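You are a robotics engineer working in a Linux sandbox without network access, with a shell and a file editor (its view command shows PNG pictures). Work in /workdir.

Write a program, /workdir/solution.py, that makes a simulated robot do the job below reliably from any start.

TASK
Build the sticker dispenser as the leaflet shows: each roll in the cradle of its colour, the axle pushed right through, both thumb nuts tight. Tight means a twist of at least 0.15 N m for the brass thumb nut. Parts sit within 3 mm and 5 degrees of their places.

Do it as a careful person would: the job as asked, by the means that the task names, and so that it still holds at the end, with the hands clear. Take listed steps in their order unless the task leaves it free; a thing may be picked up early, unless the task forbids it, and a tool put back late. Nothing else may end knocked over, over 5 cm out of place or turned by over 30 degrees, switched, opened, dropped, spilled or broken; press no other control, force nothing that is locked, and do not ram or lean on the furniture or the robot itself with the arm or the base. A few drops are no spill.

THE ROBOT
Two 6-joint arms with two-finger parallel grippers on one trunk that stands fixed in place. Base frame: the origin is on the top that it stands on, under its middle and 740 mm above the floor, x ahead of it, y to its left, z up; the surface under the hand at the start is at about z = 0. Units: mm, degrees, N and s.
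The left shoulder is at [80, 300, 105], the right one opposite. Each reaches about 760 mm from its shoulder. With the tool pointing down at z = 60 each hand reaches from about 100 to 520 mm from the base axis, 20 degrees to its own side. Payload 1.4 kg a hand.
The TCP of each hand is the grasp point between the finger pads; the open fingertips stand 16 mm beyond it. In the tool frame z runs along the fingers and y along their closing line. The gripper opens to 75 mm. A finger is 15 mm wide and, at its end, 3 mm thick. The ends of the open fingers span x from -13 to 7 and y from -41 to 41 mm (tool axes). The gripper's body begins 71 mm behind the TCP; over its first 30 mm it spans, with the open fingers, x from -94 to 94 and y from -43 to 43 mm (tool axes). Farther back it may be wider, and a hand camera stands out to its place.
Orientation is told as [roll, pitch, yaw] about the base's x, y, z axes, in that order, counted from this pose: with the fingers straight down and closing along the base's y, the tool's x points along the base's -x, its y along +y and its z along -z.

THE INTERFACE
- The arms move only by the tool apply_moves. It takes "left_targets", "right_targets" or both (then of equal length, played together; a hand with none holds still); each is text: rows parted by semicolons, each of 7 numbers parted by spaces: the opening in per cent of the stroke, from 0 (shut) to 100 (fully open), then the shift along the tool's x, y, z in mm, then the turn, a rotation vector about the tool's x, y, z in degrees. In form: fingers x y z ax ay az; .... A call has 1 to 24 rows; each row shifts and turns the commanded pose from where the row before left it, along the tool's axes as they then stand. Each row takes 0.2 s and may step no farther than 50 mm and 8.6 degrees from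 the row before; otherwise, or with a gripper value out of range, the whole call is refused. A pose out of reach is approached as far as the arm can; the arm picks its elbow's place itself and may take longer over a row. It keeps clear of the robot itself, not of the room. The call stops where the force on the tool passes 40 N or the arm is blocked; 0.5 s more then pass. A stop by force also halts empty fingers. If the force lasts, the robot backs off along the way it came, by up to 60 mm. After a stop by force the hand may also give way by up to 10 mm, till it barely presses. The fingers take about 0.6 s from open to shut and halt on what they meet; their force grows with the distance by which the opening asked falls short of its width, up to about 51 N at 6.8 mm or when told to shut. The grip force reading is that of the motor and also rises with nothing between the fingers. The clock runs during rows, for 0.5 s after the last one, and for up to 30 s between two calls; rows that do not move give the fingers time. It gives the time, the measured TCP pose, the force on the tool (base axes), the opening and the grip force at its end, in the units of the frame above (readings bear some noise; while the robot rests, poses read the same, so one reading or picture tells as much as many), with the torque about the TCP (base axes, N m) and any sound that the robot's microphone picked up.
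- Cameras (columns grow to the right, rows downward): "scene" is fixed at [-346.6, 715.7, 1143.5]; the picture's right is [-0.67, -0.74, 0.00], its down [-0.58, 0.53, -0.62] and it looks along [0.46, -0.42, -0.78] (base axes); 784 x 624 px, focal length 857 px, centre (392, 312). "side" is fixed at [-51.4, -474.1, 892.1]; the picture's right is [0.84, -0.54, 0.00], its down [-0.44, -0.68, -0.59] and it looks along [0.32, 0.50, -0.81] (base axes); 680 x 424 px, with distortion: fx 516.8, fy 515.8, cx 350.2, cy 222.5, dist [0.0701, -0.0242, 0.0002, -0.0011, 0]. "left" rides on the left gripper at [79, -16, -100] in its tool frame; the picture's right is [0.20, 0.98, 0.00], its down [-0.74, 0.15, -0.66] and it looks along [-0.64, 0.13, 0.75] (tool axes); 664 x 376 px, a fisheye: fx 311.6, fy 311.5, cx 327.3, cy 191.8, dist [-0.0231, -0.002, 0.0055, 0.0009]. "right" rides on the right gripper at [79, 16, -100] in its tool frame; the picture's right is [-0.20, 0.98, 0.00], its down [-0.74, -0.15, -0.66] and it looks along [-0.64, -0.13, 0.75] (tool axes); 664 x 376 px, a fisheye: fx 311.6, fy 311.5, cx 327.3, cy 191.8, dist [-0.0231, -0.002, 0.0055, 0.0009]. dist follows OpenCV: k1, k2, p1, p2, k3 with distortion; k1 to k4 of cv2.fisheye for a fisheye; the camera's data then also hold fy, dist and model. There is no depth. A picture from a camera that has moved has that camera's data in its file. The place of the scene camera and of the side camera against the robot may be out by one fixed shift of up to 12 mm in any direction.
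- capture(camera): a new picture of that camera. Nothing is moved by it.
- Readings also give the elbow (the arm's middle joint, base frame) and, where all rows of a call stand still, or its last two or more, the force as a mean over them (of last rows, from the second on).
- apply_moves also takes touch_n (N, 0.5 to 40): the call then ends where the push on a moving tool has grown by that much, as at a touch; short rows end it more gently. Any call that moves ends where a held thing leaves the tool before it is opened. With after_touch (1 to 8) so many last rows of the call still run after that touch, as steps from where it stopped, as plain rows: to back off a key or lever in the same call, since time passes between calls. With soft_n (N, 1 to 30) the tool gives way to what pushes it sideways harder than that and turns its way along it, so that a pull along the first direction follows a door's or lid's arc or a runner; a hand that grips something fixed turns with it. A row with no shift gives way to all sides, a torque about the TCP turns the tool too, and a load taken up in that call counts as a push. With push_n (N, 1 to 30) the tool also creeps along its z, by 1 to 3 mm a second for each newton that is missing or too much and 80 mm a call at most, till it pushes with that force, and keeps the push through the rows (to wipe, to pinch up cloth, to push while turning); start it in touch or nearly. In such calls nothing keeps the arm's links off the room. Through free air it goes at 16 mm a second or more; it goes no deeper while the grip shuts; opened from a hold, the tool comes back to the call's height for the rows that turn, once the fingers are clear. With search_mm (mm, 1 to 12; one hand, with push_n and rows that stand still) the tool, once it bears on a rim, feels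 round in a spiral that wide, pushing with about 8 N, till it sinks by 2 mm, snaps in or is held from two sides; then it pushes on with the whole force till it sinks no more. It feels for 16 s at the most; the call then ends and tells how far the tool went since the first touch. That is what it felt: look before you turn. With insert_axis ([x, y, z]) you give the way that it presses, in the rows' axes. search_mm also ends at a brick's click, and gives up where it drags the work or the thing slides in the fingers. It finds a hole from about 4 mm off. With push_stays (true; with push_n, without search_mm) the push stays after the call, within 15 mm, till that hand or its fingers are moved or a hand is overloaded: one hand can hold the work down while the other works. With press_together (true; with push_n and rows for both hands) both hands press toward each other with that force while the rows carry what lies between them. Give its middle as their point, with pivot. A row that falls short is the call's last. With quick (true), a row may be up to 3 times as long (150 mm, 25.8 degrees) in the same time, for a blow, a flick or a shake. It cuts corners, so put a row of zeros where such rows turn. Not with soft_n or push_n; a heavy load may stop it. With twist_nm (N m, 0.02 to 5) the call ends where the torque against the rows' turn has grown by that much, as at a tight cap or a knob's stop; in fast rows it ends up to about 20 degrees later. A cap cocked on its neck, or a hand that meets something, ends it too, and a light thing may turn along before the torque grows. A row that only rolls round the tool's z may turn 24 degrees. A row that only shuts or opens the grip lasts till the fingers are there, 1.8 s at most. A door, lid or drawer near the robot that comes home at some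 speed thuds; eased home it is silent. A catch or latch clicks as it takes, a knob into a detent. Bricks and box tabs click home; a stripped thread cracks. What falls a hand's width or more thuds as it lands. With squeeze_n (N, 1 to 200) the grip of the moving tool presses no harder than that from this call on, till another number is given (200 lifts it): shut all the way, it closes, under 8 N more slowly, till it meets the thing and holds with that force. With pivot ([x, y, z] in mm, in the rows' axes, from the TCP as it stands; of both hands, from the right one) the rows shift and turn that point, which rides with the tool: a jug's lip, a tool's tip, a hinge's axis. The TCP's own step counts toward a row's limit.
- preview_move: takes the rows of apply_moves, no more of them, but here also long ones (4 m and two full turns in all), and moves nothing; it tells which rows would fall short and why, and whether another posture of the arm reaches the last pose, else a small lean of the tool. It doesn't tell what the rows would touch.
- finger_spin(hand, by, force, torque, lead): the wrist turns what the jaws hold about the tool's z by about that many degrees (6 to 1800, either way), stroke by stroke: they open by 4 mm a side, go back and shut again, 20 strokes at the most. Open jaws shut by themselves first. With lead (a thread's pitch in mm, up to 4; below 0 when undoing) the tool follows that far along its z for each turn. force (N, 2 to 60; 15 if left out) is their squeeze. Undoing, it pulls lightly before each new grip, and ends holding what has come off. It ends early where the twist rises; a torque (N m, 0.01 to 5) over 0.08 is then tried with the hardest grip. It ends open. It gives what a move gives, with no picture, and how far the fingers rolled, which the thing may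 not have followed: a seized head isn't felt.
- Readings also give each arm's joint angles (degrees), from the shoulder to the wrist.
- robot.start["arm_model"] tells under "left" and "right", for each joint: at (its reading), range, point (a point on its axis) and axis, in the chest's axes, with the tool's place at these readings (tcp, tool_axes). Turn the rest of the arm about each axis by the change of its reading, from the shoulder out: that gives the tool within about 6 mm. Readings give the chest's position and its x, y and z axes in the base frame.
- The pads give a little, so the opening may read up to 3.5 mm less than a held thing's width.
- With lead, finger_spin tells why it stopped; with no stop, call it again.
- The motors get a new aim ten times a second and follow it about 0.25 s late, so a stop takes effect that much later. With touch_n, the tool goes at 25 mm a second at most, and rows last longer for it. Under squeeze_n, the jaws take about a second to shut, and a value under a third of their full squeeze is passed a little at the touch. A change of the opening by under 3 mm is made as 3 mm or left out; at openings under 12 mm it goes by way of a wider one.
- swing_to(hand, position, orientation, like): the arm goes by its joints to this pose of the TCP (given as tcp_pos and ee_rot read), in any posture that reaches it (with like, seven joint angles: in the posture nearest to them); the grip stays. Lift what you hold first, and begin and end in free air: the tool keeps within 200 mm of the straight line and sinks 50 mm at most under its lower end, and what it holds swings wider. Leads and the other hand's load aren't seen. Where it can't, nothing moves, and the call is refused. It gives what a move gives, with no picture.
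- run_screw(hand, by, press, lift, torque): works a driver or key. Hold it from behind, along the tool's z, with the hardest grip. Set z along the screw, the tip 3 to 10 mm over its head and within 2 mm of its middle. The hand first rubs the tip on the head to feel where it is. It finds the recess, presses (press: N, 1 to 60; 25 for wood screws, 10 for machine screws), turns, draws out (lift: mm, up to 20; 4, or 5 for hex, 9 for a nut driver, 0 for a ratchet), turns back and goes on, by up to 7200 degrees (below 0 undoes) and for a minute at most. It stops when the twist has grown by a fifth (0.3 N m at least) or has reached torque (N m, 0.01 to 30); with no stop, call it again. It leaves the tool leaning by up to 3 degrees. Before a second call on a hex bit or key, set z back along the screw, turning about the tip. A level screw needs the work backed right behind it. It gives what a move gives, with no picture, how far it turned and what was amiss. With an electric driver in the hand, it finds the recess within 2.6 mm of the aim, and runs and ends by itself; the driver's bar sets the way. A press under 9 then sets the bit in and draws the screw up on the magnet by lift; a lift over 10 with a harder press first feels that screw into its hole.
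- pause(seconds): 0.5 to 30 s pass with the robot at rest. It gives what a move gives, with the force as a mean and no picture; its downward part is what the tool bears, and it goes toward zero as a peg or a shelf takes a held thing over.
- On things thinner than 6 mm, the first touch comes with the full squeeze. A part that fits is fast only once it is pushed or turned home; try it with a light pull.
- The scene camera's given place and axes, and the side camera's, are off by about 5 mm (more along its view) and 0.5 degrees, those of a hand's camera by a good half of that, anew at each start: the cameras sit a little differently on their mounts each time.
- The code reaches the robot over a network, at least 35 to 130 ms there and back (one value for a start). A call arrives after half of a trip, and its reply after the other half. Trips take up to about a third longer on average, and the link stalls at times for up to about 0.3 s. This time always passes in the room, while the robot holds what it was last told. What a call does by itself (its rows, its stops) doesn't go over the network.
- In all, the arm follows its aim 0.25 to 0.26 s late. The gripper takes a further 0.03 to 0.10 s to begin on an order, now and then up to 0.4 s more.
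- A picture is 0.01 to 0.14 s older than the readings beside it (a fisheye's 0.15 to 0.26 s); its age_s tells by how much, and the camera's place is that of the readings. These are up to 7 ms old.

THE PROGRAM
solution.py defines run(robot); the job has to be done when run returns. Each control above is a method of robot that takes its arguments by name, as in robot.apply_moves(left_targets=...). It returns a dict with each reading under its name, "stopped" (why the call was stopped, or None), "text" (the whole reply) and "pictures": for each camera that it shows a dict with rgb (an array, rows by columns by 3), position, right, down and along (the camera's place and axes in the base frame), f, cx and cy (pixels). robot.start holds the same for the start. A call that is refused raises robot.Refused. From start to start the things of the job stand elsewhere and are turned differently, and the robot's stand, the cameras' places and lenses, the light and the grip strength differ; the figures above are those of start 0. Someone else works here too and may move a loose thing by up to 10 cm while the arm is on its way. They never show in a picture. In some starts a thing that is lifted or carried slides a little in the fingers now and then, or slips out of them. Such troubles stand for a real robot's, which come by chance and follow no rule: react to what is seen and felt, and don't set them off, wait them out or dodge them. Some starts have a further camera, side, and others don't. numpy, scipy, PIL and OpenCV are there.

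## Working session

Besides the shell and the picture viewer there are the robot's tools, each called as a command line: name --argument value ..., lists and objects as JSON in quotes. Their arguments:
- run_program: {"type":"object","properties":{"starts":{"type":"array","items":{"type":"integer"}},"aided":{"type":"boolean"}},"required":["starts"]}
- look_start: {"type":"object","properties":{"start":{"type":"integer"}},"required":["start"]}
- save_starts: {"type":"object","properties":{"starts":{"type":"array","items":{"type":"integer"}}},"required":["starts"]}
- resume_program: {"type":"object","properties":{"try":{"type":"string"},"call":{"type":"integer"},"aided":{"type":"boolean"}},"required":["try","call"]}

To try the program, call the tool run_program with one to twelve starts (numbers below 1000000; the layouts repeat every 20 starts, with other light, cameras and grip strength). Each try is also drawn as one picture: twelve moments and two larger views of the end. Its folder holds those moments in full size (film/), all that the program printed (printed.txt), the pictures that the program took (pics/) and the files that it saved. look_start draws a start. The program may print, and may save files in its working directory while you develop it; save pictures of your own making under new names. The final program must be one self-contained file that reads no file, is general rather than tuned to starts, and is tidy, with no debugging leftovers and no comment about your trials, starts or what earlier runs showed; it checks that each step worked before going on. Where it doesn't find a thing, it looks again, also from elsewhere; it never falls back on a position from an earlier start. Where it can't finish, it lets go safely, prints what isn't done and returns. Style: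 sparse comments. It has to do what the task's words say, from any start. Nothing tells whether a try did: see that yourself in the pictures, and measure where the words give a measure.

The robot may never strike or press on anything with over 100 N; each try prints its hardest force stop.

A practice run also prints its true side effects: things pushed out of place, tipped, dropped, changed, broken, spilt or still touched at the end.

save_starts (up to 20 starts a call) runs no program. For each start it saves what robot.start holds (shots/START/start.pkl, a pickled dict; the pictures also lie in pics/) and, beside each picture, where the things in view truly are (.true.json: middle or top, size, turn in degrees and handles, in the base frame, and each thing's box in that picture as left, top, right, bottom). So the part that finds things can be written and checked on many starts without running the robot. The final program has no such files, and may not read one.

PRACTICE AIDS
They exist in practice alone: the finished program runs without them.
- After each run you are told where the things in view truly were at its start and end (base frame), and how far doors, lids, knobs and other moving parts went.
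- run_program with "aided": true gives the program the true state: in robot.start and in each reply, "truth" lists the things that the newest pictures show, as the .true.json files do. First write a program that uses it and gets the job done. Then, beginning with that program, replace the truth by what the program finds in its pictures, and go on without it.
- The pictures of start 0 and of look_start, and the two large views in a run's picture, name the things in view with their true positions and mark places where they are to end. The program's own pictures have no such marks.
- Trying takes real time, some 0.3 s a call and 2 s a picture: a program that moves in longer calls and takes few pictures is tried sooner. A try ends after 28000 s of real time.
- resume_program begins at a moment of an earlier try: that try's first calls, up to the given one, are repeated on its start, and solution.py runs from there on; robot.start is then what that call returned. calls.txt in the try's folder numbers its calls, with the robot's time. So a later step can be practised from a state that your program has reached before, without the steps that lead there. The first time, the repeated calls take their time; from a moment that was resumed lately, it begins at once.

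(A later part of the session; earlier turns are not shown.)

```bash
cd /workdir && cat src/f_arm.py src/k_hands.py
```

```text
# ---------------------------------------------------------------- one arm

class Trouble(Exception):
    """A step did not work; the caller may look again and retry."""


class Dropped(Trouble):
    pass


class Arm:
    STROKE = 75.5
    SHAKE = np.array([1, 1, -1, 1, -1, 1])

    def __init__(self, robot, side, belief):
        self.robot, self.side, self.belief = robot, side, belief
        s = 1 if side == 'left' else -1
        axes = np.array([(0.2029 * s, 0.9792, 0), (-0.7385, 0.153 * s, -0.6566), (-0.643, 0.1333 * s, 0.7542)]).T
        self.mount = pose((78.6, -16.3 * s, -100), Rotation.from_matrix(axes).as_matrix())
        self.fingers = [(build_finger(way, way != s), way) for way in (1, -1)]
        self.finger_skins = [(finger.skin(3.5, 10, 16), way) for finger, way in self.fingers]
        self.palm_skin = np.vstack([PALM.skin(16), CAMERA_BODY.skin(14)])
        self.droop = np.zeros(6)
        self.heading = np.zeros(6)
        self.q = None
        self.note(robot.start)
        self.lens = {**robot.start['pictures'][side], 'rgb': np.zeros_like(robot.start['pictures'][side]['rgb'])}
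        self.command, self.adrift, self.opening = self.reading, True, self.width
        self.part = self.grip = self.hold = None
        self.sure = True
        self.balance = np.ones(3)

    def note(self, reply):
        self.reply = reply
        self.reading = pose(reply[self.side + '_tcp_pos'], attitude(*reply[self.side + '_ee_rot']))
        self.width = reply[self.side + '_width']
        q = joints(self.side, self.reading)
        if self.q is not None:
            self.belief.drift(self.side, abs(q - self.q))
            self.droop *= np.exp(-abs(q - self.q).max() / 25)
        self.q = q

    @property
    def T(self):
        return self.belief.frames(self.side, self.q)[-1]

    def aim(self, T):
        return self.belief.readings(self.side, T)[0]

    def solids(self, T, width):
        return [(finger, T @ pose((0, way * width / 2, 0))) for finger, way in self.fingers] + [(PALM, T)]

    def skin(self, width, load=False):
        """Points on the hand and on what it holds, and the extra berth that each needs."""
        hand = np.vstack([skin + (0, way * width / 2, 0) for skin, way in self.finger_skins] + [self.palm_skin])
        held = act(self.hold, self.part.skin) if load and self.part else np.zeros((0, 3))
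        return np.vstack([hand, held]), np.r_[np.clip(-(hand[:, 2] + 25) / 12, 0, 5), np.zeros(len(held))]

    def _send(self, poses, **options):
        for first in range(0, len(poses), 24):
            rows = []
            for T in poses[first:first + 24]:
                step = gap(np.eye(4), inv(self.command) @ T).round(4)
                self.command = self.command @ nudge(step)
                rows.append(' '.join(f'{v:.4f}' for v in (min(100, 100 * self.opening / self.STROKE), *step)))
            try:
                self.note(self.robot.apply_moves(**{self.side + '_targets': ';'.join(rows)}, **options))
                halt = self.reply['stopped'] or ('out of reach' if 'out of reach' in self.reply['text'] else None)
            except self.robot.Refused as refusal:
                halt = str(refusal)
            if halt:
                self.command, self.adrift, self.heading = self.reading, True, np.zeros(6)
            if self.part and not self.holding():
                raise Dropped(f'the {self.part.name} slipped out')
            if halt:
                raise Trouble(f'the {self.side} arm halted: {halt}')

    def holding(self):
        return self.width > self.part.grip_width - max(1.2, min(6, self.part.grip_width / 3))

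    @staticmethod
    def lag(q):
        """By how much friction holds each joint behind its command."""
        return np.array([0.22, 0.51 + 0.06 * abs(Belief.loads(q)[0]), 0.54, 0.37, 0.34, 0.37])

    def _drive(self, qs, **options):
        poses, last = [], self.command
        for q in qs:
            sag = np.eye(6)[1] * (0.04 * Belief.loads(q)[0] + 0.15 * bool(self.part))
            T = chain(self.side, np.clip(q - sag - self.droop, LOWEST - 1, HIGHEST + 1))[-1]
            step = gap(last, T)
            n = int(max(norm(step[:3]) / 49, norm(step[3:]) / 8.5)) + 1
            poses += [moved(last, step * (k + 1) / n) for k in range(n)]
            last = T
        self._send(poses, **options)

    def follow(self, qs, rest=0):
        """Goes through the joint readings, leading each joint by what its friction holds back."""
        led, last = [], self.q
        for q in qs:
            self.heading = np.clip(self.heading + (q - last) / 0.35, -1, 1)
            led.append(q + self.lag(q) * self.heading)
            last = q
        self._drive(led + led[-1:] * rest)

    def line(self, T, pace=6.0, rest=0):
        """A straight move at so many millimetres a row."""
        start = self.T
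        step = gap(start, T)
        shares = eased(max(norm(step[:3]) / pace, norm(step[3:]) / 4))
        self.follow([self.aim(moved(start, step * share)) for share in shares], rest)

    def shake(self, T, size=1.0, rows=12):
        """Swings the command about T less and less, which leaves each joint in the middle of its friction."""
        q = self.aim(T)
        sizes = np.r_[np.linspace(2.3 * size, 0.4, rows - 1) * (-1.0) ** np.arange(rows - 1), 0]
        self._drive([q + s * self.SHAKE * (self.lag(q) + 0.05) for s in sizes])
        self.belief.drift(self.side, np.array([0.5, 0, 0, 0, 0, 0]))
        self.heading = np.zeros(6)
        return q - self.q

    def miss(self, T, within, points):
        """How far the tool's points are from where they are at T, in units of the tolerance."""
        return max((abs(act(T, points) - act(self.T, points)) / within).max(), norm(gap(self.T, T)[3:]) / 1.2)

    def settle(self, T, within, points=(0, 0, 0), tries=3):
        """Brings the tool to T in free air."""
        if self.miss(T, np.maximum(within, 3), points) > 1:
            self.line(T)
        for _ in range(tries):
            if self.miss(T, within, points) > 1:
                self.droop = np.clip(self.droop - 0.5 * self.shake(T), -1.5, 1.5)

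    def sync(self):
        """After a halt the commanded pose is unknown; a swing to where the tool stands sets it."""
        if self.adrift:
            rot = Rotation.from_matrix(self.reading[:3, :3] @ DOWN).as_euler('xyz', degrees=True)
            command = self.reading
            try:
                self.note(self.robot.swing_to(hand=self.side, position=command[:3, 3].tolist(), orientation=rot.tolist(),
                                              like=self.reply[self.side + '_joint angles']))
            except self.robot.Refused:
                return
            self.command, self.adrift = command, False

    def set_opening(self, width, **options):
        self.opening = min(width, self.STROKE)
        self._send([self.command] * 2, **options)


def eased(rows):
    """Shares of the way after each row, for a move that speeds up and slows down."""
    n = int(np.ceil(rows + 1.2))
    speeds = np.minimum(np.minimum(np.arange(n) + 0.8, n - np.arange(n) - 0.4), 2)
    return np.cumsum(speeds) / speeds.sum()


# ---------------------------------------------------------------- finding, taking and setting down

class Workshop(Scene):
    def nearer(self, place):
        """The arms, the one whose foot is nearer to the place first."""
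        return sorted(self.arms, key=lambda arm: norm(act(self.belief.base(), FOOT[arm.side]) - place))

    def glance(self, points, distance, seen=None, **wishes):
        """A view of the points by whichever arm can give one, or None."""
        for arm in self.nearer(np.mean(points, axis=0)):
            try:
                self.park(self.other(arm))
                return self.inspect(arm, points, distance, seen, **wishes)
            except Trouble:
                continue
        return None

    def record(self, part, T, views=()):
        part.T, part.near = T, T[:3, 3]
        for view in views:
            view.blockers = [b for b in view.blockers if b[0] is not part.shape] + [(part.shape, T, 0.7)]
            view.open = {}

    def refit(self, part, views, T=None):
        """Corrects the pose of a resting part; False if the views do not show it there."""
        T = part.T if T is None else T
        frame = pose(T[:3, 3])
        sigma = (3, 3, 1, 1.5, 1.5, 4) if len(views) == 1 else (3, 3, 3, 4, 4, 4)
        poses = around(T, frame, (6, 6, 0, 0, 0, 9), (1.5, 1.5, 1, 1, 1, 3))
        merit = search(views, part.shape, poses, 1.2, 100) - 0.004 * norm(poses[:, :3, 3] - T[:3, 3])
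        fits = [align(views, part.shape, T, sigma, frame, (4, 3, 2, 2), start) for start in (T, poses[merit.argmax()])]
        merit, fit = max(((rating(part, views, fit), fit) for fit in fits), key=lambda found: found[0])
        if merit > LIKELY:
            self.record(part, part.nearest_twin(fit.T, T), views)
        return merit > LIKELY

    def study(self, part, T):
        """Looks closely from two sides at what seems to be the part."""
        seen = []
        views = [view for view in (self.glance(act(T, part.skin[::5]), 200, seen) for _ in range(2)) if view]
        mark = act(T, part.mark)
        found = [match(part, views, mark, 9, [(T[:3, :3], T[2, 3] - floors(mark, 0.01)[0])], (-6, 0, 6)), match(part, views, mark, 12, part.rests)]
        if max(merit for merit, _ in found) < 1.3 * SURE:
            found.append(match(part, views, mark, 12, part.askew, (0, 6, 12, 20)))
        merit, T = max(found, key=lambda f: f[0])
        if merit > SURE:
            self.record(part, T)
        return merit > SURE

    def find(self, part, views=()):
        """Searches ever farther from where the part was last known."""
        part.T, views, refuted = None, list(views), []
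        spots = sorted(box(np.linspace(-230, 190, 4), np.linspace(-400, 440, 6), [20]), key=lambda spot: norm(spot - part.near))
        near = part.near * (1, 1, 0) + 20 * Z
        for wanted, spot in [(1, near), (2, near)] + [(n, spot) for n in (1, 2) for spot in spots]:
            patch = spot + box((-75, 0, 75), (-75, 0, 75), [0])
            close = [view for view in views if norm(view.T[:3, 3] - spot) < 430]
            if sum(view.shows(patch).mean() > 0.75 for view in close) < wanted:
                view = self.glance(patch, 260, [unit(spot - view.T[:3, 3]) for view in close])
                if view is None:
                    continue
                views.append(view)
                close.append(view)
            elif part.colour:
                continue
            merit, T = detect(part, close[-3:], self.obstacles(), spot)
            if merit > LIKELY and all(norm(T[:3, 3] - place) > 10 for place in refuted):
                if self.study(part, T):
                    return True
                refuted.append(T[:3, 3])
        return False

    def fit_held(self, arm, views):
        """Finds how the part sits in the fingers, where it may have slid and tipped, and gives its pose."""
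        part, tool = arm.part, views[0].tool
        T, frame = tool @ arm.hold, tool @ pose((0, 0, 5))

        def best_fit(starts, spans):
            guesses = []
            for start in starts:
                poses = around(start, frame, spans, (1, 1, 1, 1, 3, 1))
                slides, tilts = poses[:, :3, 3] - T[:3, 3], norm(turn_of(poses[:, :3, :3] @ T[:3, :3].T))
                odds = norm(slides * (0.004, 0.004, 0.002)) + 0.008 * np.maximum(slides[:, 2], 0) + 0.002 * tilts
                merits = search(views, part.shape, poses, 1.0, 120) - odds / len(starts) ** 0.5
                guesses.append((merits.max(), poses[merits.argmax()]))
            return max((align(views, part.shape, guess, (1, 0.4, 1.5, 0.5, 2, 0.5), frame, (3, 2, 2))
                        for _, guess in sorted(guesses, key=lambda g: -g[0])[:3]), key=lambda fit: fit.share)

        fit = best_fit([T], (5, 0, 12, 0, 12, 0))
        if fit.share < 0.5:
            starts = around(up(T, -12), frame, (0, 0, 9, 0, 36, 0), (1, 1, 9, 1, 9, 1))[1:]
            wide = best_fit(starts, (12, 0, 4, 0, 3, 0))
            fit = wide if wide.share > max(0.45, fit.share + 0.15) else fit
        arm.sure = fit.share > 0.35
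        if arm.sure:
            arm.hold = inv(tool) @ part.nearest_twin(fit.T, T)
        return tool @ arm.hold

    def see_held(self, arm, watched=False):
        return self.fit_held(arm, [self.look(hand) for hand in ([arm, self.other(arm)] if watched else [arm])])

    def watch(self, arm, points, along, poses):
        """Brings the other hand's camera to see points of the held part, clear of the poses that this will pass."""
        reserved = [arm.aim(T @ inv(arm.hold)) for T in poses]
        try:
            self.inspect(self.other(arm), points, 210, skip=arm.part.shape, along=along, reserved=reserved)
            return True
        except Trouble:
            return False

    def pick(self, part, move, lift=25):
        arm, grip = move.arm, move.grip
        self.park(self.other(arm))
        part.T, arm.opening = move.start, grip.wide
        self.travel(arm, arm.aim(back(part.T @ grip.T, 42)))
        if not self.refit(part, [self.look(arm)]):
            part.T = None
            raise Trouble(f'the {part.name} is not where it was')
        if not np.less(part.off(part.T, move.start), (4, 6)).all():
            raise Trouble(f'the {part.name} has moved')
        tool = part.T @ grip.T
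        if arm.miss(back(tool, 42), 2, (0, 0, 0)) > 1:
            arm.line(back(tool, 30))
            arm.settle(back(tool, 30), (2, 2, 4), tries=1)
        arm.line(tool, rest=1)
        arm.line(tool) if arm.miss(tool, 2.5, (0, 0, 0)) > 1 else None
        slip = gap(np.eye(4), inv(arm.T) @ tool) * (1, 0, 1, 0, 1, 0)
        arm.set_opening(0, squeeze_n=part.squeeze)
        if not grip.width - min(4.5, grip.width / 2) < arm.width < grip.width + 2.5:
            part.T = None
            raise Trouble(f'the fingers did not close on the {part.name}')
        part.grip_width = arm.width
        arm.part, arm.grip, arm.hold, part.T = part, grip, nudge(slip) @ inv(grip.T), None
        if lift:
            arm.line(up(arm.T, lift))

    def release(self, arm):
        part, arm.part = arm.part, None
        self.record(part, arm.T @ arm.hold)
        arm.set_opening(arm.grip.loose)
        arm.line(back(arm.T, 40), 8, rest=1)
        if not self.refit(part, [self.look(arm)]):
            part.T = None

    def bring(self, arm, T, within, points, watched=False):
        """Moves the held part in free air until the pictures show its points where they are at T."""
        arm.line(T @ inv(arm.hold))
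        for _ in range(4):
            arm.settle(T @ inv(arm.hold), np.multiply(within, 0.85), act(arm.hold, points))
            if (abs(act(self.see_held(arm, watched), points) - act(T, points)) < within).all():
                return

    def leaving(self, arm, T):
        """The cost and the pose for leaving the part at T, as it now sits in the fingers."""
        grip = copy.copy(arm.grip)
        grip.T = inv(arm.hold)
        return Reach(self, arm, arm.part, T, False, self.obstacles(), grips=[grip]).best(0)

    def seat(self, arm, goal, heights, within, points=(0, 0, 0), watched=False, along=None):
        """Lowers the held part into its seat from the first height, and from the second if it got below that."""
        self.travel(arm, arm.aim(up(goal, heights[0] + 12) @ inv(arm.hold)))
        now, watching, height = self.see_held(arm), False, heights[0]
        for attempt in range(5):
            if norm(turn_of((arm.hold @ arm.grip.T)[:3, :3])) > 8:
                goal = self.leaving(arm, goal)[1]
                if goal is None:
                    raise Trouble(f'the {arm.part.name} has tipped in the fingers')
                self.travel(arm, arm.aim(up(goal, heights[0] + 12) @ inv(arm.hold)))
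                arm.grip = copy.copy(arm.grip)
                arm.grip.T, height = inv(arm.hold), heights[0]
            if not watching and (watched or attempt == 2 or not arm.sure):
                watching = self.watch(arm, act(now, arm.part.skin[::4]), along, [goal, up(goal, 70)])
                self.see_held(arm, watching)
            self.bring(arm, up(goal, height), within, points, watching)
            for wiggle in (False, True):
                pressed = up(goal, -3.5) @ inv(arm.hold)
                arm.shake(pressed, 1.3) if wiggle else arm.line(pressed, 4, rest=1)
                now = self.see_held(arm, watching)
                off = act(now, points) - act(goal, points)
                if (abs(off[..., :2]) < 1.6).all() and (off[..., 2] < 2.5).all():
                    return
                if off[..., 2].max() > 14:
                    break
            height = heights[int(off[..., 2].max() < heights[1] - 3)]
            arm.line(up(arm.T, max(3, height - off[..., 2].min())), 4)
        raise Trouble(f'the {arm.part.name} does not sit down')
```

```bash
cd /workdir && grep -n "STROKE 11 18" runs/015_start15/printed.txt | head; awk '/STROKE 11 18/{c++} c==1' runs/015_start15/printed.txt | cut -c1-190 | head -75
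```

```text
198:STROKE 11 18 z 49.9 0.11 [1.8, -3.3, 0.1] [-0.9 -0.   0.7  0.2 -1.4  0.1] 0.52 19.2
398:STROKE 11 18 z 49.3 0.1 [2.8, -9.8, 2.0] [-2.5  0.3 -1.4  0.2 -0.5 -0.3] -0.59 19.2
STROKE 11 18 z 49.9 0.11 [1.8, -3.3, 0.1] [-0.9 -0.   0.7  0.2 -1.4  0.1] 0.52 19.2
STROKE 11 24 z 49.9 0.12 [0.5, -5.7, 0.1] [-1.  -1.3  0.7 -0.4 -1.3  0.5] 1.17 19.2
    opening 36 -> 36.4 0.0
[387] pic 38 left kit 0.81/758 [-0.15 -0.84  0.08 -0.01  0.    0.01] 
    line err [ 2.1  3.5  0.  -0.  -0.1 -0.2] F [2.5, -1.8, 1.4]
    shake [ 2.1  3.5  0.  -0.  -0.1 -0.2] -> [ 2.5  4.5 -0.7  0.1  0.2 -0.1]
START [-3.6  3.7  0.7 -0.1  0.2  0.1]
    opening 0 -> 19.2 57.0
STROKE 12 6 z 49.5 0.47 [-1.2, 2.2, -0.1] [-2.   1.1  0.5  0.3 -0.3 -3.5] -2.28 19.2
    opening 36 -> 35.4 0.0
[398] pic 39 left kit 0.79/738 [-0.29 -1.39  0.43 -0.09 -0.03 -0.08] 
    line err [ 0.7  5.3 -0.5  0.2  0.4 -0. ] F [0.2, -1.1, -0.2]
    shake [ 0.7  5.3 -0.5  0.2  0.4 -0. ] -> [ 2.   5.1 -1.1  0.2  0.5 -0.1]
START [-3.2  4.4  1.1 -0.3  0.4  0.1]
    opening 0 -> 19.8 56.4
STROKE 13 6 z 49.4 0.04 [-2.1, 0.8, -0.1] [-1.7  0.9  0.9  0.5 -0.1 -0.8] 0.08 20.0
STROKE 13 12 z 49.4 0.12 [2.5, -3.7, 1.7] [-0.3  1.   1.   0.6 -0.7 -0.8] -0.23 20.0
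STROKE 13 18 z 49.4 0.16 [2.2, -3.6, 1.5] [ 0.5 -0.1  1.   0.1 -1.5 -0.8] 0.01 20.0
STROKE 13 24 z 49.4 0.07 [1.0, -2.7, -0.5] [ 0.8 -1.4  1.  -0.6 -0.9  0. ] 0.88 20.0
    opening 36 -> 36.1 0.0
[420] pic 40 left kit 0.80/746 [-0.34 -0.9  -0.02  0.    0.03 -0.05] 
    line err [ 4.   6.3 -1.2  0.   0.  -0. ] F [2.9, -1.3, 0.3]
    shake [ 4.   6.3 -1.2  0.   0.  -0. ] -> [ 1.9  5.5 -0.9  0.2  0.5 -0.1]
START [-3.3  4.8  0.9 -0.3  0.4  0.1]
    opening 0 -> 20.0 57.0
STROKE 14 6 z 49.5 0.16 [-1.0, -0.2, -0.4] [-8.   1.1  0.4  0.2 -1.6 -1.6] -0.64 19.0
    REPLY stopped in row 4 (left hand): the held thing left the tool; the commanded pose is now the measured one ['stopped in row 4 (left hand): the held thing left the tool; the commanded p
Trying again: the left arm halted: stopped in row 4 (left hand): the held thing left the tool; the commanded pose is now the measured one.
    opening 14.0 -> 14.0 0.0
    line err [-0.3 -0.2 -0.4  0.2  0.2 -0. ] F [2.0, 0.4, -3.5]
  [437] travel left [-35.  -3. 115.  71.   0.  51.] err [-1.2  0.4 -0.3 -0.1  0.2 -0.3]
  LOOSEN ('left', 0.016)
[437] pic 41 left kit 0.82/854 [ 0.19 -2.12  0.31  0.04  0.06  0.07] 
    line err [-0.4  0.6 -0.9  0.2  0.4  0.5] F [-0.6, -0.1, 1.8]
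START [ 0.2  0.7  0.9 -0.3  0.3 -0.5]
    opening 0 -> 20.0 57.1
STROKE 0 6 z 49.4 0.13 [-0.1, 0.8, -1.2] [-1.  -0.4  0.8  0.1 -0.1 -1.4] -1.61 20.3
STROKE 0 12 z 49.4 0.2 [2.4, -4.0, 0.7] [-0.9 -0.5  0.6  0.1 -0.4 -1.5] -1.7 20.3
STROKE 0 18 z 49.4 0.14 [2.1, -4.8, 2.1] [-0.8 -0.4  0.5 -0.1 -0.4 -1.2] -1.51 20.3
STROKE 0 24 z 49.4 0.18 [0.7, -2.7, 0.4] [-0.2 -0.7  0.5 -0.2 -0.1 -1.1] -1.42 20.3
    opening 36 -> 35.4 0.1
[457] pic 42 left kit 0.78/740 [-0.2  -0.14 -0.12  0.06  0.02 -0.03] 
START [-0.3 -0.5  0.3  0.  -0.3  0.1]
    opening 0 -> 20.3 57.0
STROKE 1 6 z 49.2 0.18 [-2.1, 2.0, -0.3] [-0.4 -0.5  0.1  0.1 -0.2 -1.8] -1.94 20.3
STROKE 1 12 z 49.2 0.19 [1.0, -0.9, 0.7] [-0.3 -0.7 -0.  -0.1 -0.3 -1.5] -1.81 20.3
STROKE 1 18 z 49.2 0.26 [2.6, -3.4, 1.0] [-0.5 -0.7  0.1  0.1 -0.4 -1.6] -1.81 20.3
    opening 36 -> 35.4 0.1
[471] pic 43 left kit 0.78/735 [ 0.16 -0.41 -0.01  0.04 -0.03  0.03] 
    shake [-0.1  1.8 -0.5  0.4  0.  -0.3] -> [ 0.2  0.9 -0.1  0.1  0.1  0. ]
START [-0.4  0.8  0.1 -0.1  0.1 -0. ]
    opening 0 -> 20.3 56.4
STROKE 2 6 z 49.3 0.29 [-1.8, 3.5, 0.3] [-0.6 -0.7  0.1 -0.2  0.2 -2. ] -2.24 20.5
    opening 36 -> 35.6 0.0
[481] pic 44 left kit 0.78/733 [-0.13 -0.06 -0.08  0.01  0.    0.  ] 
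    shake [ 1.3 -0.5  0.2  0.1 -0.1  0. ] -> [ 0.4  0.4 -0.1  0.   0.   0. ]
START [-0.5  0.3  0.1 -0.1  0.  -0. ]
    opening 0 -> 20.3 57.4
STROKE 3 6 z 49.3 0.18 [-3.6, 1.9, -1.0] [-0.3 -0.3 -0.1  0.2 -0.  -1.9] -1.9 20.5
STROKE 3 12 z 49.3 0.26 [1.9, 1.9, -0.1] [-0.4 -0.3 -0.3  0.1 -0.5 -1.9] -1.87 20.5
    opening 36 -> 35.6 0.2
[494] pic 45 left kit 0.76/717 [ 0.55 -0.73  0.17 -0.1  -0.14 -0.08] 
START [ 0.3  1.1 -0.6 -0.2  0.   0.1]
    opening 0 -> 20.5 56.7
STROKE 4 6 z 49.2 0.22 [-2.2, 2.1, -0.8] [-0.9 -0.4 -0.4  0.   0.1 -1.9] -1.99 20.5
STROKE 4 12 z 49.2 0.24 [1.4, -2.5, 0.3] [-1.2 -0.  -0.3 -0.2 -0.6 -2. ] -2.17 20.5
STROKE 4 18 z 49.2 0.34 [2.7, -1.0, 1.4] [ 0.1 -0.2 -0.9 -0.3 -0.5 -2.2] -2.21 20.5
    opening 36 -> 35.6 0.0
    line err [-0.3  0.6  0.3  0.1  0.1  0. ] F [-1.0, 2.4, -4.0]
[506] pic 46 left kit 0.86/706 [ 0.11 -0.59 -0.92  0.09  0.32  0.28] 
PLAN thumb nut 2 right cost 2.0 final w 22 z [-0.19 -0.01 -0.98] [-0.   -0.17 -0.98] 0.1s
  [511] travel left [ 20. -20.  95.  80.   0.   0.] err [-0.8  1.8  1.3  0.9 -0.1  0.3]
  [514] travel right [ 26. -18. 138.  71.   5. -28.] err [-0.3 -1.2 -2.5 -0.3  0.8 -0.2]
[514] pic 47 right kit 0.69/454 [ 0.97 -1.49 -0.1  -0.25 -0.17 -0.43] 
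  refit thumb nut 2 ok 0.49 n47 [-155.2 -258.4    6.6] off 177.1 mm 1.2 deg
```

```bash
cd /workdir && awk '/STROKE 11 18/{c++} c>=1' runs/015_start2/printed.txt | cut -c1-190 | head -48; echo ......;  awk '/STROKE 11 18/{c++} c>=2' runs/015_start2/printed.txt | cut -c1-190 | head -70
```

```text
STROKE 11 18 z 49.5 0.09 [3.8, -1.0, -0.4] [ 0.2 -1.1  1.7 -0.2  0.2 -0.4] -1.04 19.5
STROKE 11 24 z 49.5 0.21 [2.4, -3.0, 0.2] [-0.7 -0.9  2.3 -0.2  0.4 -1.1] -1.89 19.5
    opening 36 -> 35.3 0.0
[403] pic 39 left kit 0.77/653 [-0.06 -0.43  0.17  0.05  0.01 -0.05] 
    line err [-3.4 -0.1 -0.6 -0.1  0.2  0.1] F [-5.1, 1.5, -2.3]
    shake [-3.4 -0.1 -0.6 -0.1  0.2  0.1] -> [-3.2 -0.9 -1.2 -0.2  0.1  0.1]
START [ 3.2  0.4  1.2  0.2  0.2 -0.1]
    opening 0 -> 19.5 53.6
STROKE 12 6 z 49.0 0.44 [-0.6, -0.3, 0.2] [ 4.6 -1.2  1.  -0.1  1.  -2.8] -3.37 20.8
    opening 36 -> 36.0 0.0
[414] pic 40 left kit 0.76/645 [-0.2  -0.66  0.32 -0.09  0.02 -0.06] 
    shake [-2.4 -1.6 -1.4  0.  -0.2  0.2] -> [-3.4 -0.8 -0.6 -0.1  0.1  0.2]
START [ 3.5  0.6  0.6  0.1  0.1 -0.2]
    opening 0 -> 20.8 53.8
STROKE 13 6 z 48.9 0.37 [-2.2, 1.5, 0.6] [ 0.8 -0.9  0.6  0.1  0.  -2.3] -2.86 20.8
    opening 36 -> 35.6 0.2
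[425] pic 41 left kit 0.75/634 [ 0.26 -0.46  0.31  0.02 -0.1  -0.14] 
    line err [-2.4  0.2 -0.8  0.1 -0.   0.1] F [-2.3, 0.2, -1.8]
    shake [-2.4  0.2 -0.8  0.1 -0.   0.1] -> [-3.2 -1.  -1.3 -0.1  0.1  0.3]
START [ 3.3  0.3  1.3  0.1  0.1 -0.3]
    opening 0 -> 20.8 52.8
STROKE 14 6 z 49.0 0.41 [-3.0, 4.1, -0.1] [ 4.4 -1.6  1.1 -0.2  0.7 -2.8] -3.57 20.8
    REPLY None ["left hand out of reach, approached as far as the arm can: row 1 (row 1: the arm can't take that pose from this posture; short by 0.0 mm and 4.0 degrees)"]
Trying again: the left arm halted: out of reach.
    opening 36 -> 35.6 0.1
    line err [-0.2  0.1 -0.3  0.2  0.2 -0. ] F [-1.7, 1.6, -2.9]
  [441] travel left [-28.   4. 107.  71.  -0.  53.] err [ 0.1  0.3 -0.2 -0.1  0.  -0.3]
[441] pic 42 left kit 0.80/772 [ 0.05 -0.33  0.21  0.07 -0.   -0.03] 
    line err [-0.4  0.9 -0.5  0.1  0.1 -0.2] F [1.2, -1.3, 1.5]
START [ 0.   1.   0.5 -0.2  0.1  0.2]
    opening 0 -> 20.8 53.2
STROKE 0 6 z 49.0 0.42 [-2.1, 1.7, -2.2] [-1.3 -0.6  0.4  0.2 -0.4 -2.7] -2.76 20.8
    opening 36 -> 35.6 0.0
[451] pic 43 left kit 0.75/626 [-0.13 -0.73  0.26 -0.03  0.   -0.05] 
START [ 0.6  1.1  0.4 -0.1  0.1 -0.1]
    opening 0 -> 20.8 52.6
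STROKE 1 6 z 49.0 0.42 [-3.1, 2.0, -1.1] [-1.4 -0.2  0.3  0.3 -0.3 -3.1] -3.01 20.5
    opening 36 -> 35.6 0.0
[458] pic 44 left kit 0.75/624 [-0.01 -0.34  0.06  0.01  0.01 -0.03] 
    shake [-1.4  0.8 -0.8  0.3  0.3  0.1] -> [-0.9  0.6 -0.6 -0.   0.3  0.2]
START [ 0.6  0.9  0.6 -0.1  0.3 -0.2]
    opening 0 -> 20.8 52.6
STROKE 2 6 z 48.9 0.41 [-3.7, 3.2, 0.1] [-0.6 -0.4  0.6  0.  -0.2 -2.4] -2.57 20.8
    opening 36 -> 35.6 0.1
[468] pic 45 left kit 0.75/623 [-0.08 -0.57  0.09 -0.03  0.03 -0.02] 
    shake [-1.5  0.6 -0.8  0.3  0.3 -0. ] -> [-0.9  0.5 -0.7 -0.   0.2  0.2]
START [ 0.6  0.8  0.7 -0.1  0.2 -0.2]
    opening 0 -> 20.8 53.2
......
STROKE 11 18 z 49.2 0.12 [2.4, 4.5, -0.5] [ 1.2  0.6 -3.5  0.1  1.1 -0.8] -1.41 19.5
STROKE 11 24 z 49.2 0.22 [3.1, 3.3, 0.7] [ 2.1  1.1 -3.3  0.2  1.3 -1.8] -2.7 19.2
    opening 36 -> 35.3 0.0
[776] pic 65 right kit 0.64/266 [-0.1  -0.58  0.81 -0.06  0.04  0.06] 
    line err [ 3.1 -3.7  5.3 -0.2  0.1  0.2] F [1.6, 2.0, 0.7]
    shake [ 3.1 -3.7  5.3 -0.2  0.1  0.2] -> [ 2.8 -3.7  4.1 -0.1  0.4  0. ]
START [ 4.3 -1.7 -4.1 -0.4  0.  -0. ]
    opening 0 -> 19.5 53.4
    REPLY stopped in row 8 (right hand): the held thing left the tool; the commanded pose is now the measured one ['stopped in row 8 (right hand): the held thing left the tool; the commanded
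Trying again: the right arm halted: stopped in row 8 (right hand): the held thing left the tool; the commanded pose is now the measured one.
    opening 14.0 -> 13.9 0.1
    line err [ 0.9  0.2 -0.9  0.  -0.   0. ] F [-1.0, -1.0, -2.4]
  [791] travel right [52. 12. 97. 71.  1. 58.] err [-1.1 -0.3 -0.5 -0.3 -0.   0. ]
[791] pic 66 right kit 0.64/375 [ 0.18 -0.3  -0.26 -0.09 -0.07 -0.13] 
    line err [-0.7  0.6  0.4 -0.2 -0.  -0.1] F [0.7, -0.6, 2.8]
START [-0.7  0.6 -0.4 -0.   0.2  0.1]
    opening 0 -> 20.5 52.9
STROKE 0 6 z 49.1 0.24 [-2.4, -2.7, 0.2] [-0.9 -0.7 -0.1  0.  -0.1 -1.7] -1.89 20.5
STROKE 0 12 z 49.1 0.2 [4.4, 4.1, 0.6] [-2.4 -0.   0.2  0.1 -0.6 -1.2] -1.49 20.5
STROKE 0 18 z 49.1 0.2 [2.0, 3.7, 1.9] [-1.2  0.6  0.4  0.1 -0.7 -1.5] -1.54 20.8
STROKE 0 24 z 49.1 0.2 [3.6, 1.0, 1.7] [-1.  -0.3  0.5 -0.1 -0.3 -1.2] -1.54 20.5
    opening 36 -> 35.6 0.0
[811] pic 67 right kit 0.55/278 [ 0.56  0.   -0.37 -0.04 -0.03 -0.07] 
    shake [ 0.7 -1.6 -1.3 -0.2  0.  -0.1] -> [-0.3 -0.4 -1.1 -0.2  0.   0.2]
START [ 0.3  0.4  1.1 -0.1  0.2 -0.2]
    opening 0 -> 20.8 52.8
STROKE 1 6 z 49.0 0.24 [-2.2, -2.0, 0.3] [-0.7 -0.3  1.   0.3  0.1 -1.9] -2.03 20.8
STROKE 1 12 z 49.0 0.25 [3.3, 3.7, -0.3] [-1.7 -0.1  0.8 -0.2 -0.5 -1.5] -1.84 20.8
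STROKE 1 18 z 49.0 0.28 [2.7, 3.7, 0.6] [-1.   0.6  0.9 -0.3 -0.5 -1.7] -1.94 20.8
    opening 36 -> 35.6 0.0
[828] pic 68 right kit 0.52/264 [ 0.89 -0.29 -0.43 -0.04 -0.03 -0.13] 
    shake [ 1.4 -1.4 -0.6 -0.1  0.2 -0.1] -> [-0.  -0.6 -0.7 -0.3  0.1  0.2]
START [ 0.6  0.2  0.7 -0.2  0.2 -0.2]
    opening 0 -> 20.8 52.8
STROKE 2 6 z 49.0 0.26 [-3.3, -3.5, 0.2] [-0.8 -0.5  0.7  0.1 -0.2 -2. ] -2.29 20.8
    opening 36 -> 35.6 0.0
[839] pic 69 right kit 0.55/282 [ 0.4  -0.03 -0.11  0.02  0.   -0.01] 
    shake [ 0.3 -1.8 -0.8 -0.1  0.  -0.3] -> [-0.3 -1.3 -0.4 -0.2  0.1  0.1]
START [ 1.1  0.6  0.4 -0.2  0.1 -0.1]
    opening 0 -> 20.8 53.2
STROKE 3 6 z 49.0 0.27 [-3.5, -2.0, 0.0] [-0.8 -0.5  0.5 -0.  -0.1 -1.7] -2.08 20.8
    opening 36 -> 35.6 0.0
[850] pic 70 right kit 0.54/277 [ 0.66  0.03 -0.08  0.01 -0.01  0.02] 
    shake [ 0.6 -1.6 -0.5  0.  -0.  -0.2] -> [ 0.3 -0.9 -0.4 -0.1  0.1 -0. ]
START [ 0.9 -0.   0.4 -0.2  0.1  0. ]
    opening 0 -> 20.8 53.1
STROKE 4 6 z 48.9 0.26 [-3.9, -2.5, 0.3] [-0.3 -0.4  0.5  0.3  0.1 -2. ] -2.14 20.8
    opening 36 -> 35.6 0.1
    line err [-0.1 -0.8 -0.5  0.1 -0.  -0.1] F [3.0, 2.6, -1.2]
[861] pic 71 right kit 0.63/504 [-0.82  0.97  0.41  0.2   0.05  0.32] 
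  [865] travel right [-20. -20.  95.  80.   0.   0.] err [ 0.4 -2.5 -0.1 -0.8  0.3 -0.3]
kit [334.78  31.16   0.  ]
real 1587s cpu 35s pics 71
                                                                                                                                                                                              
```

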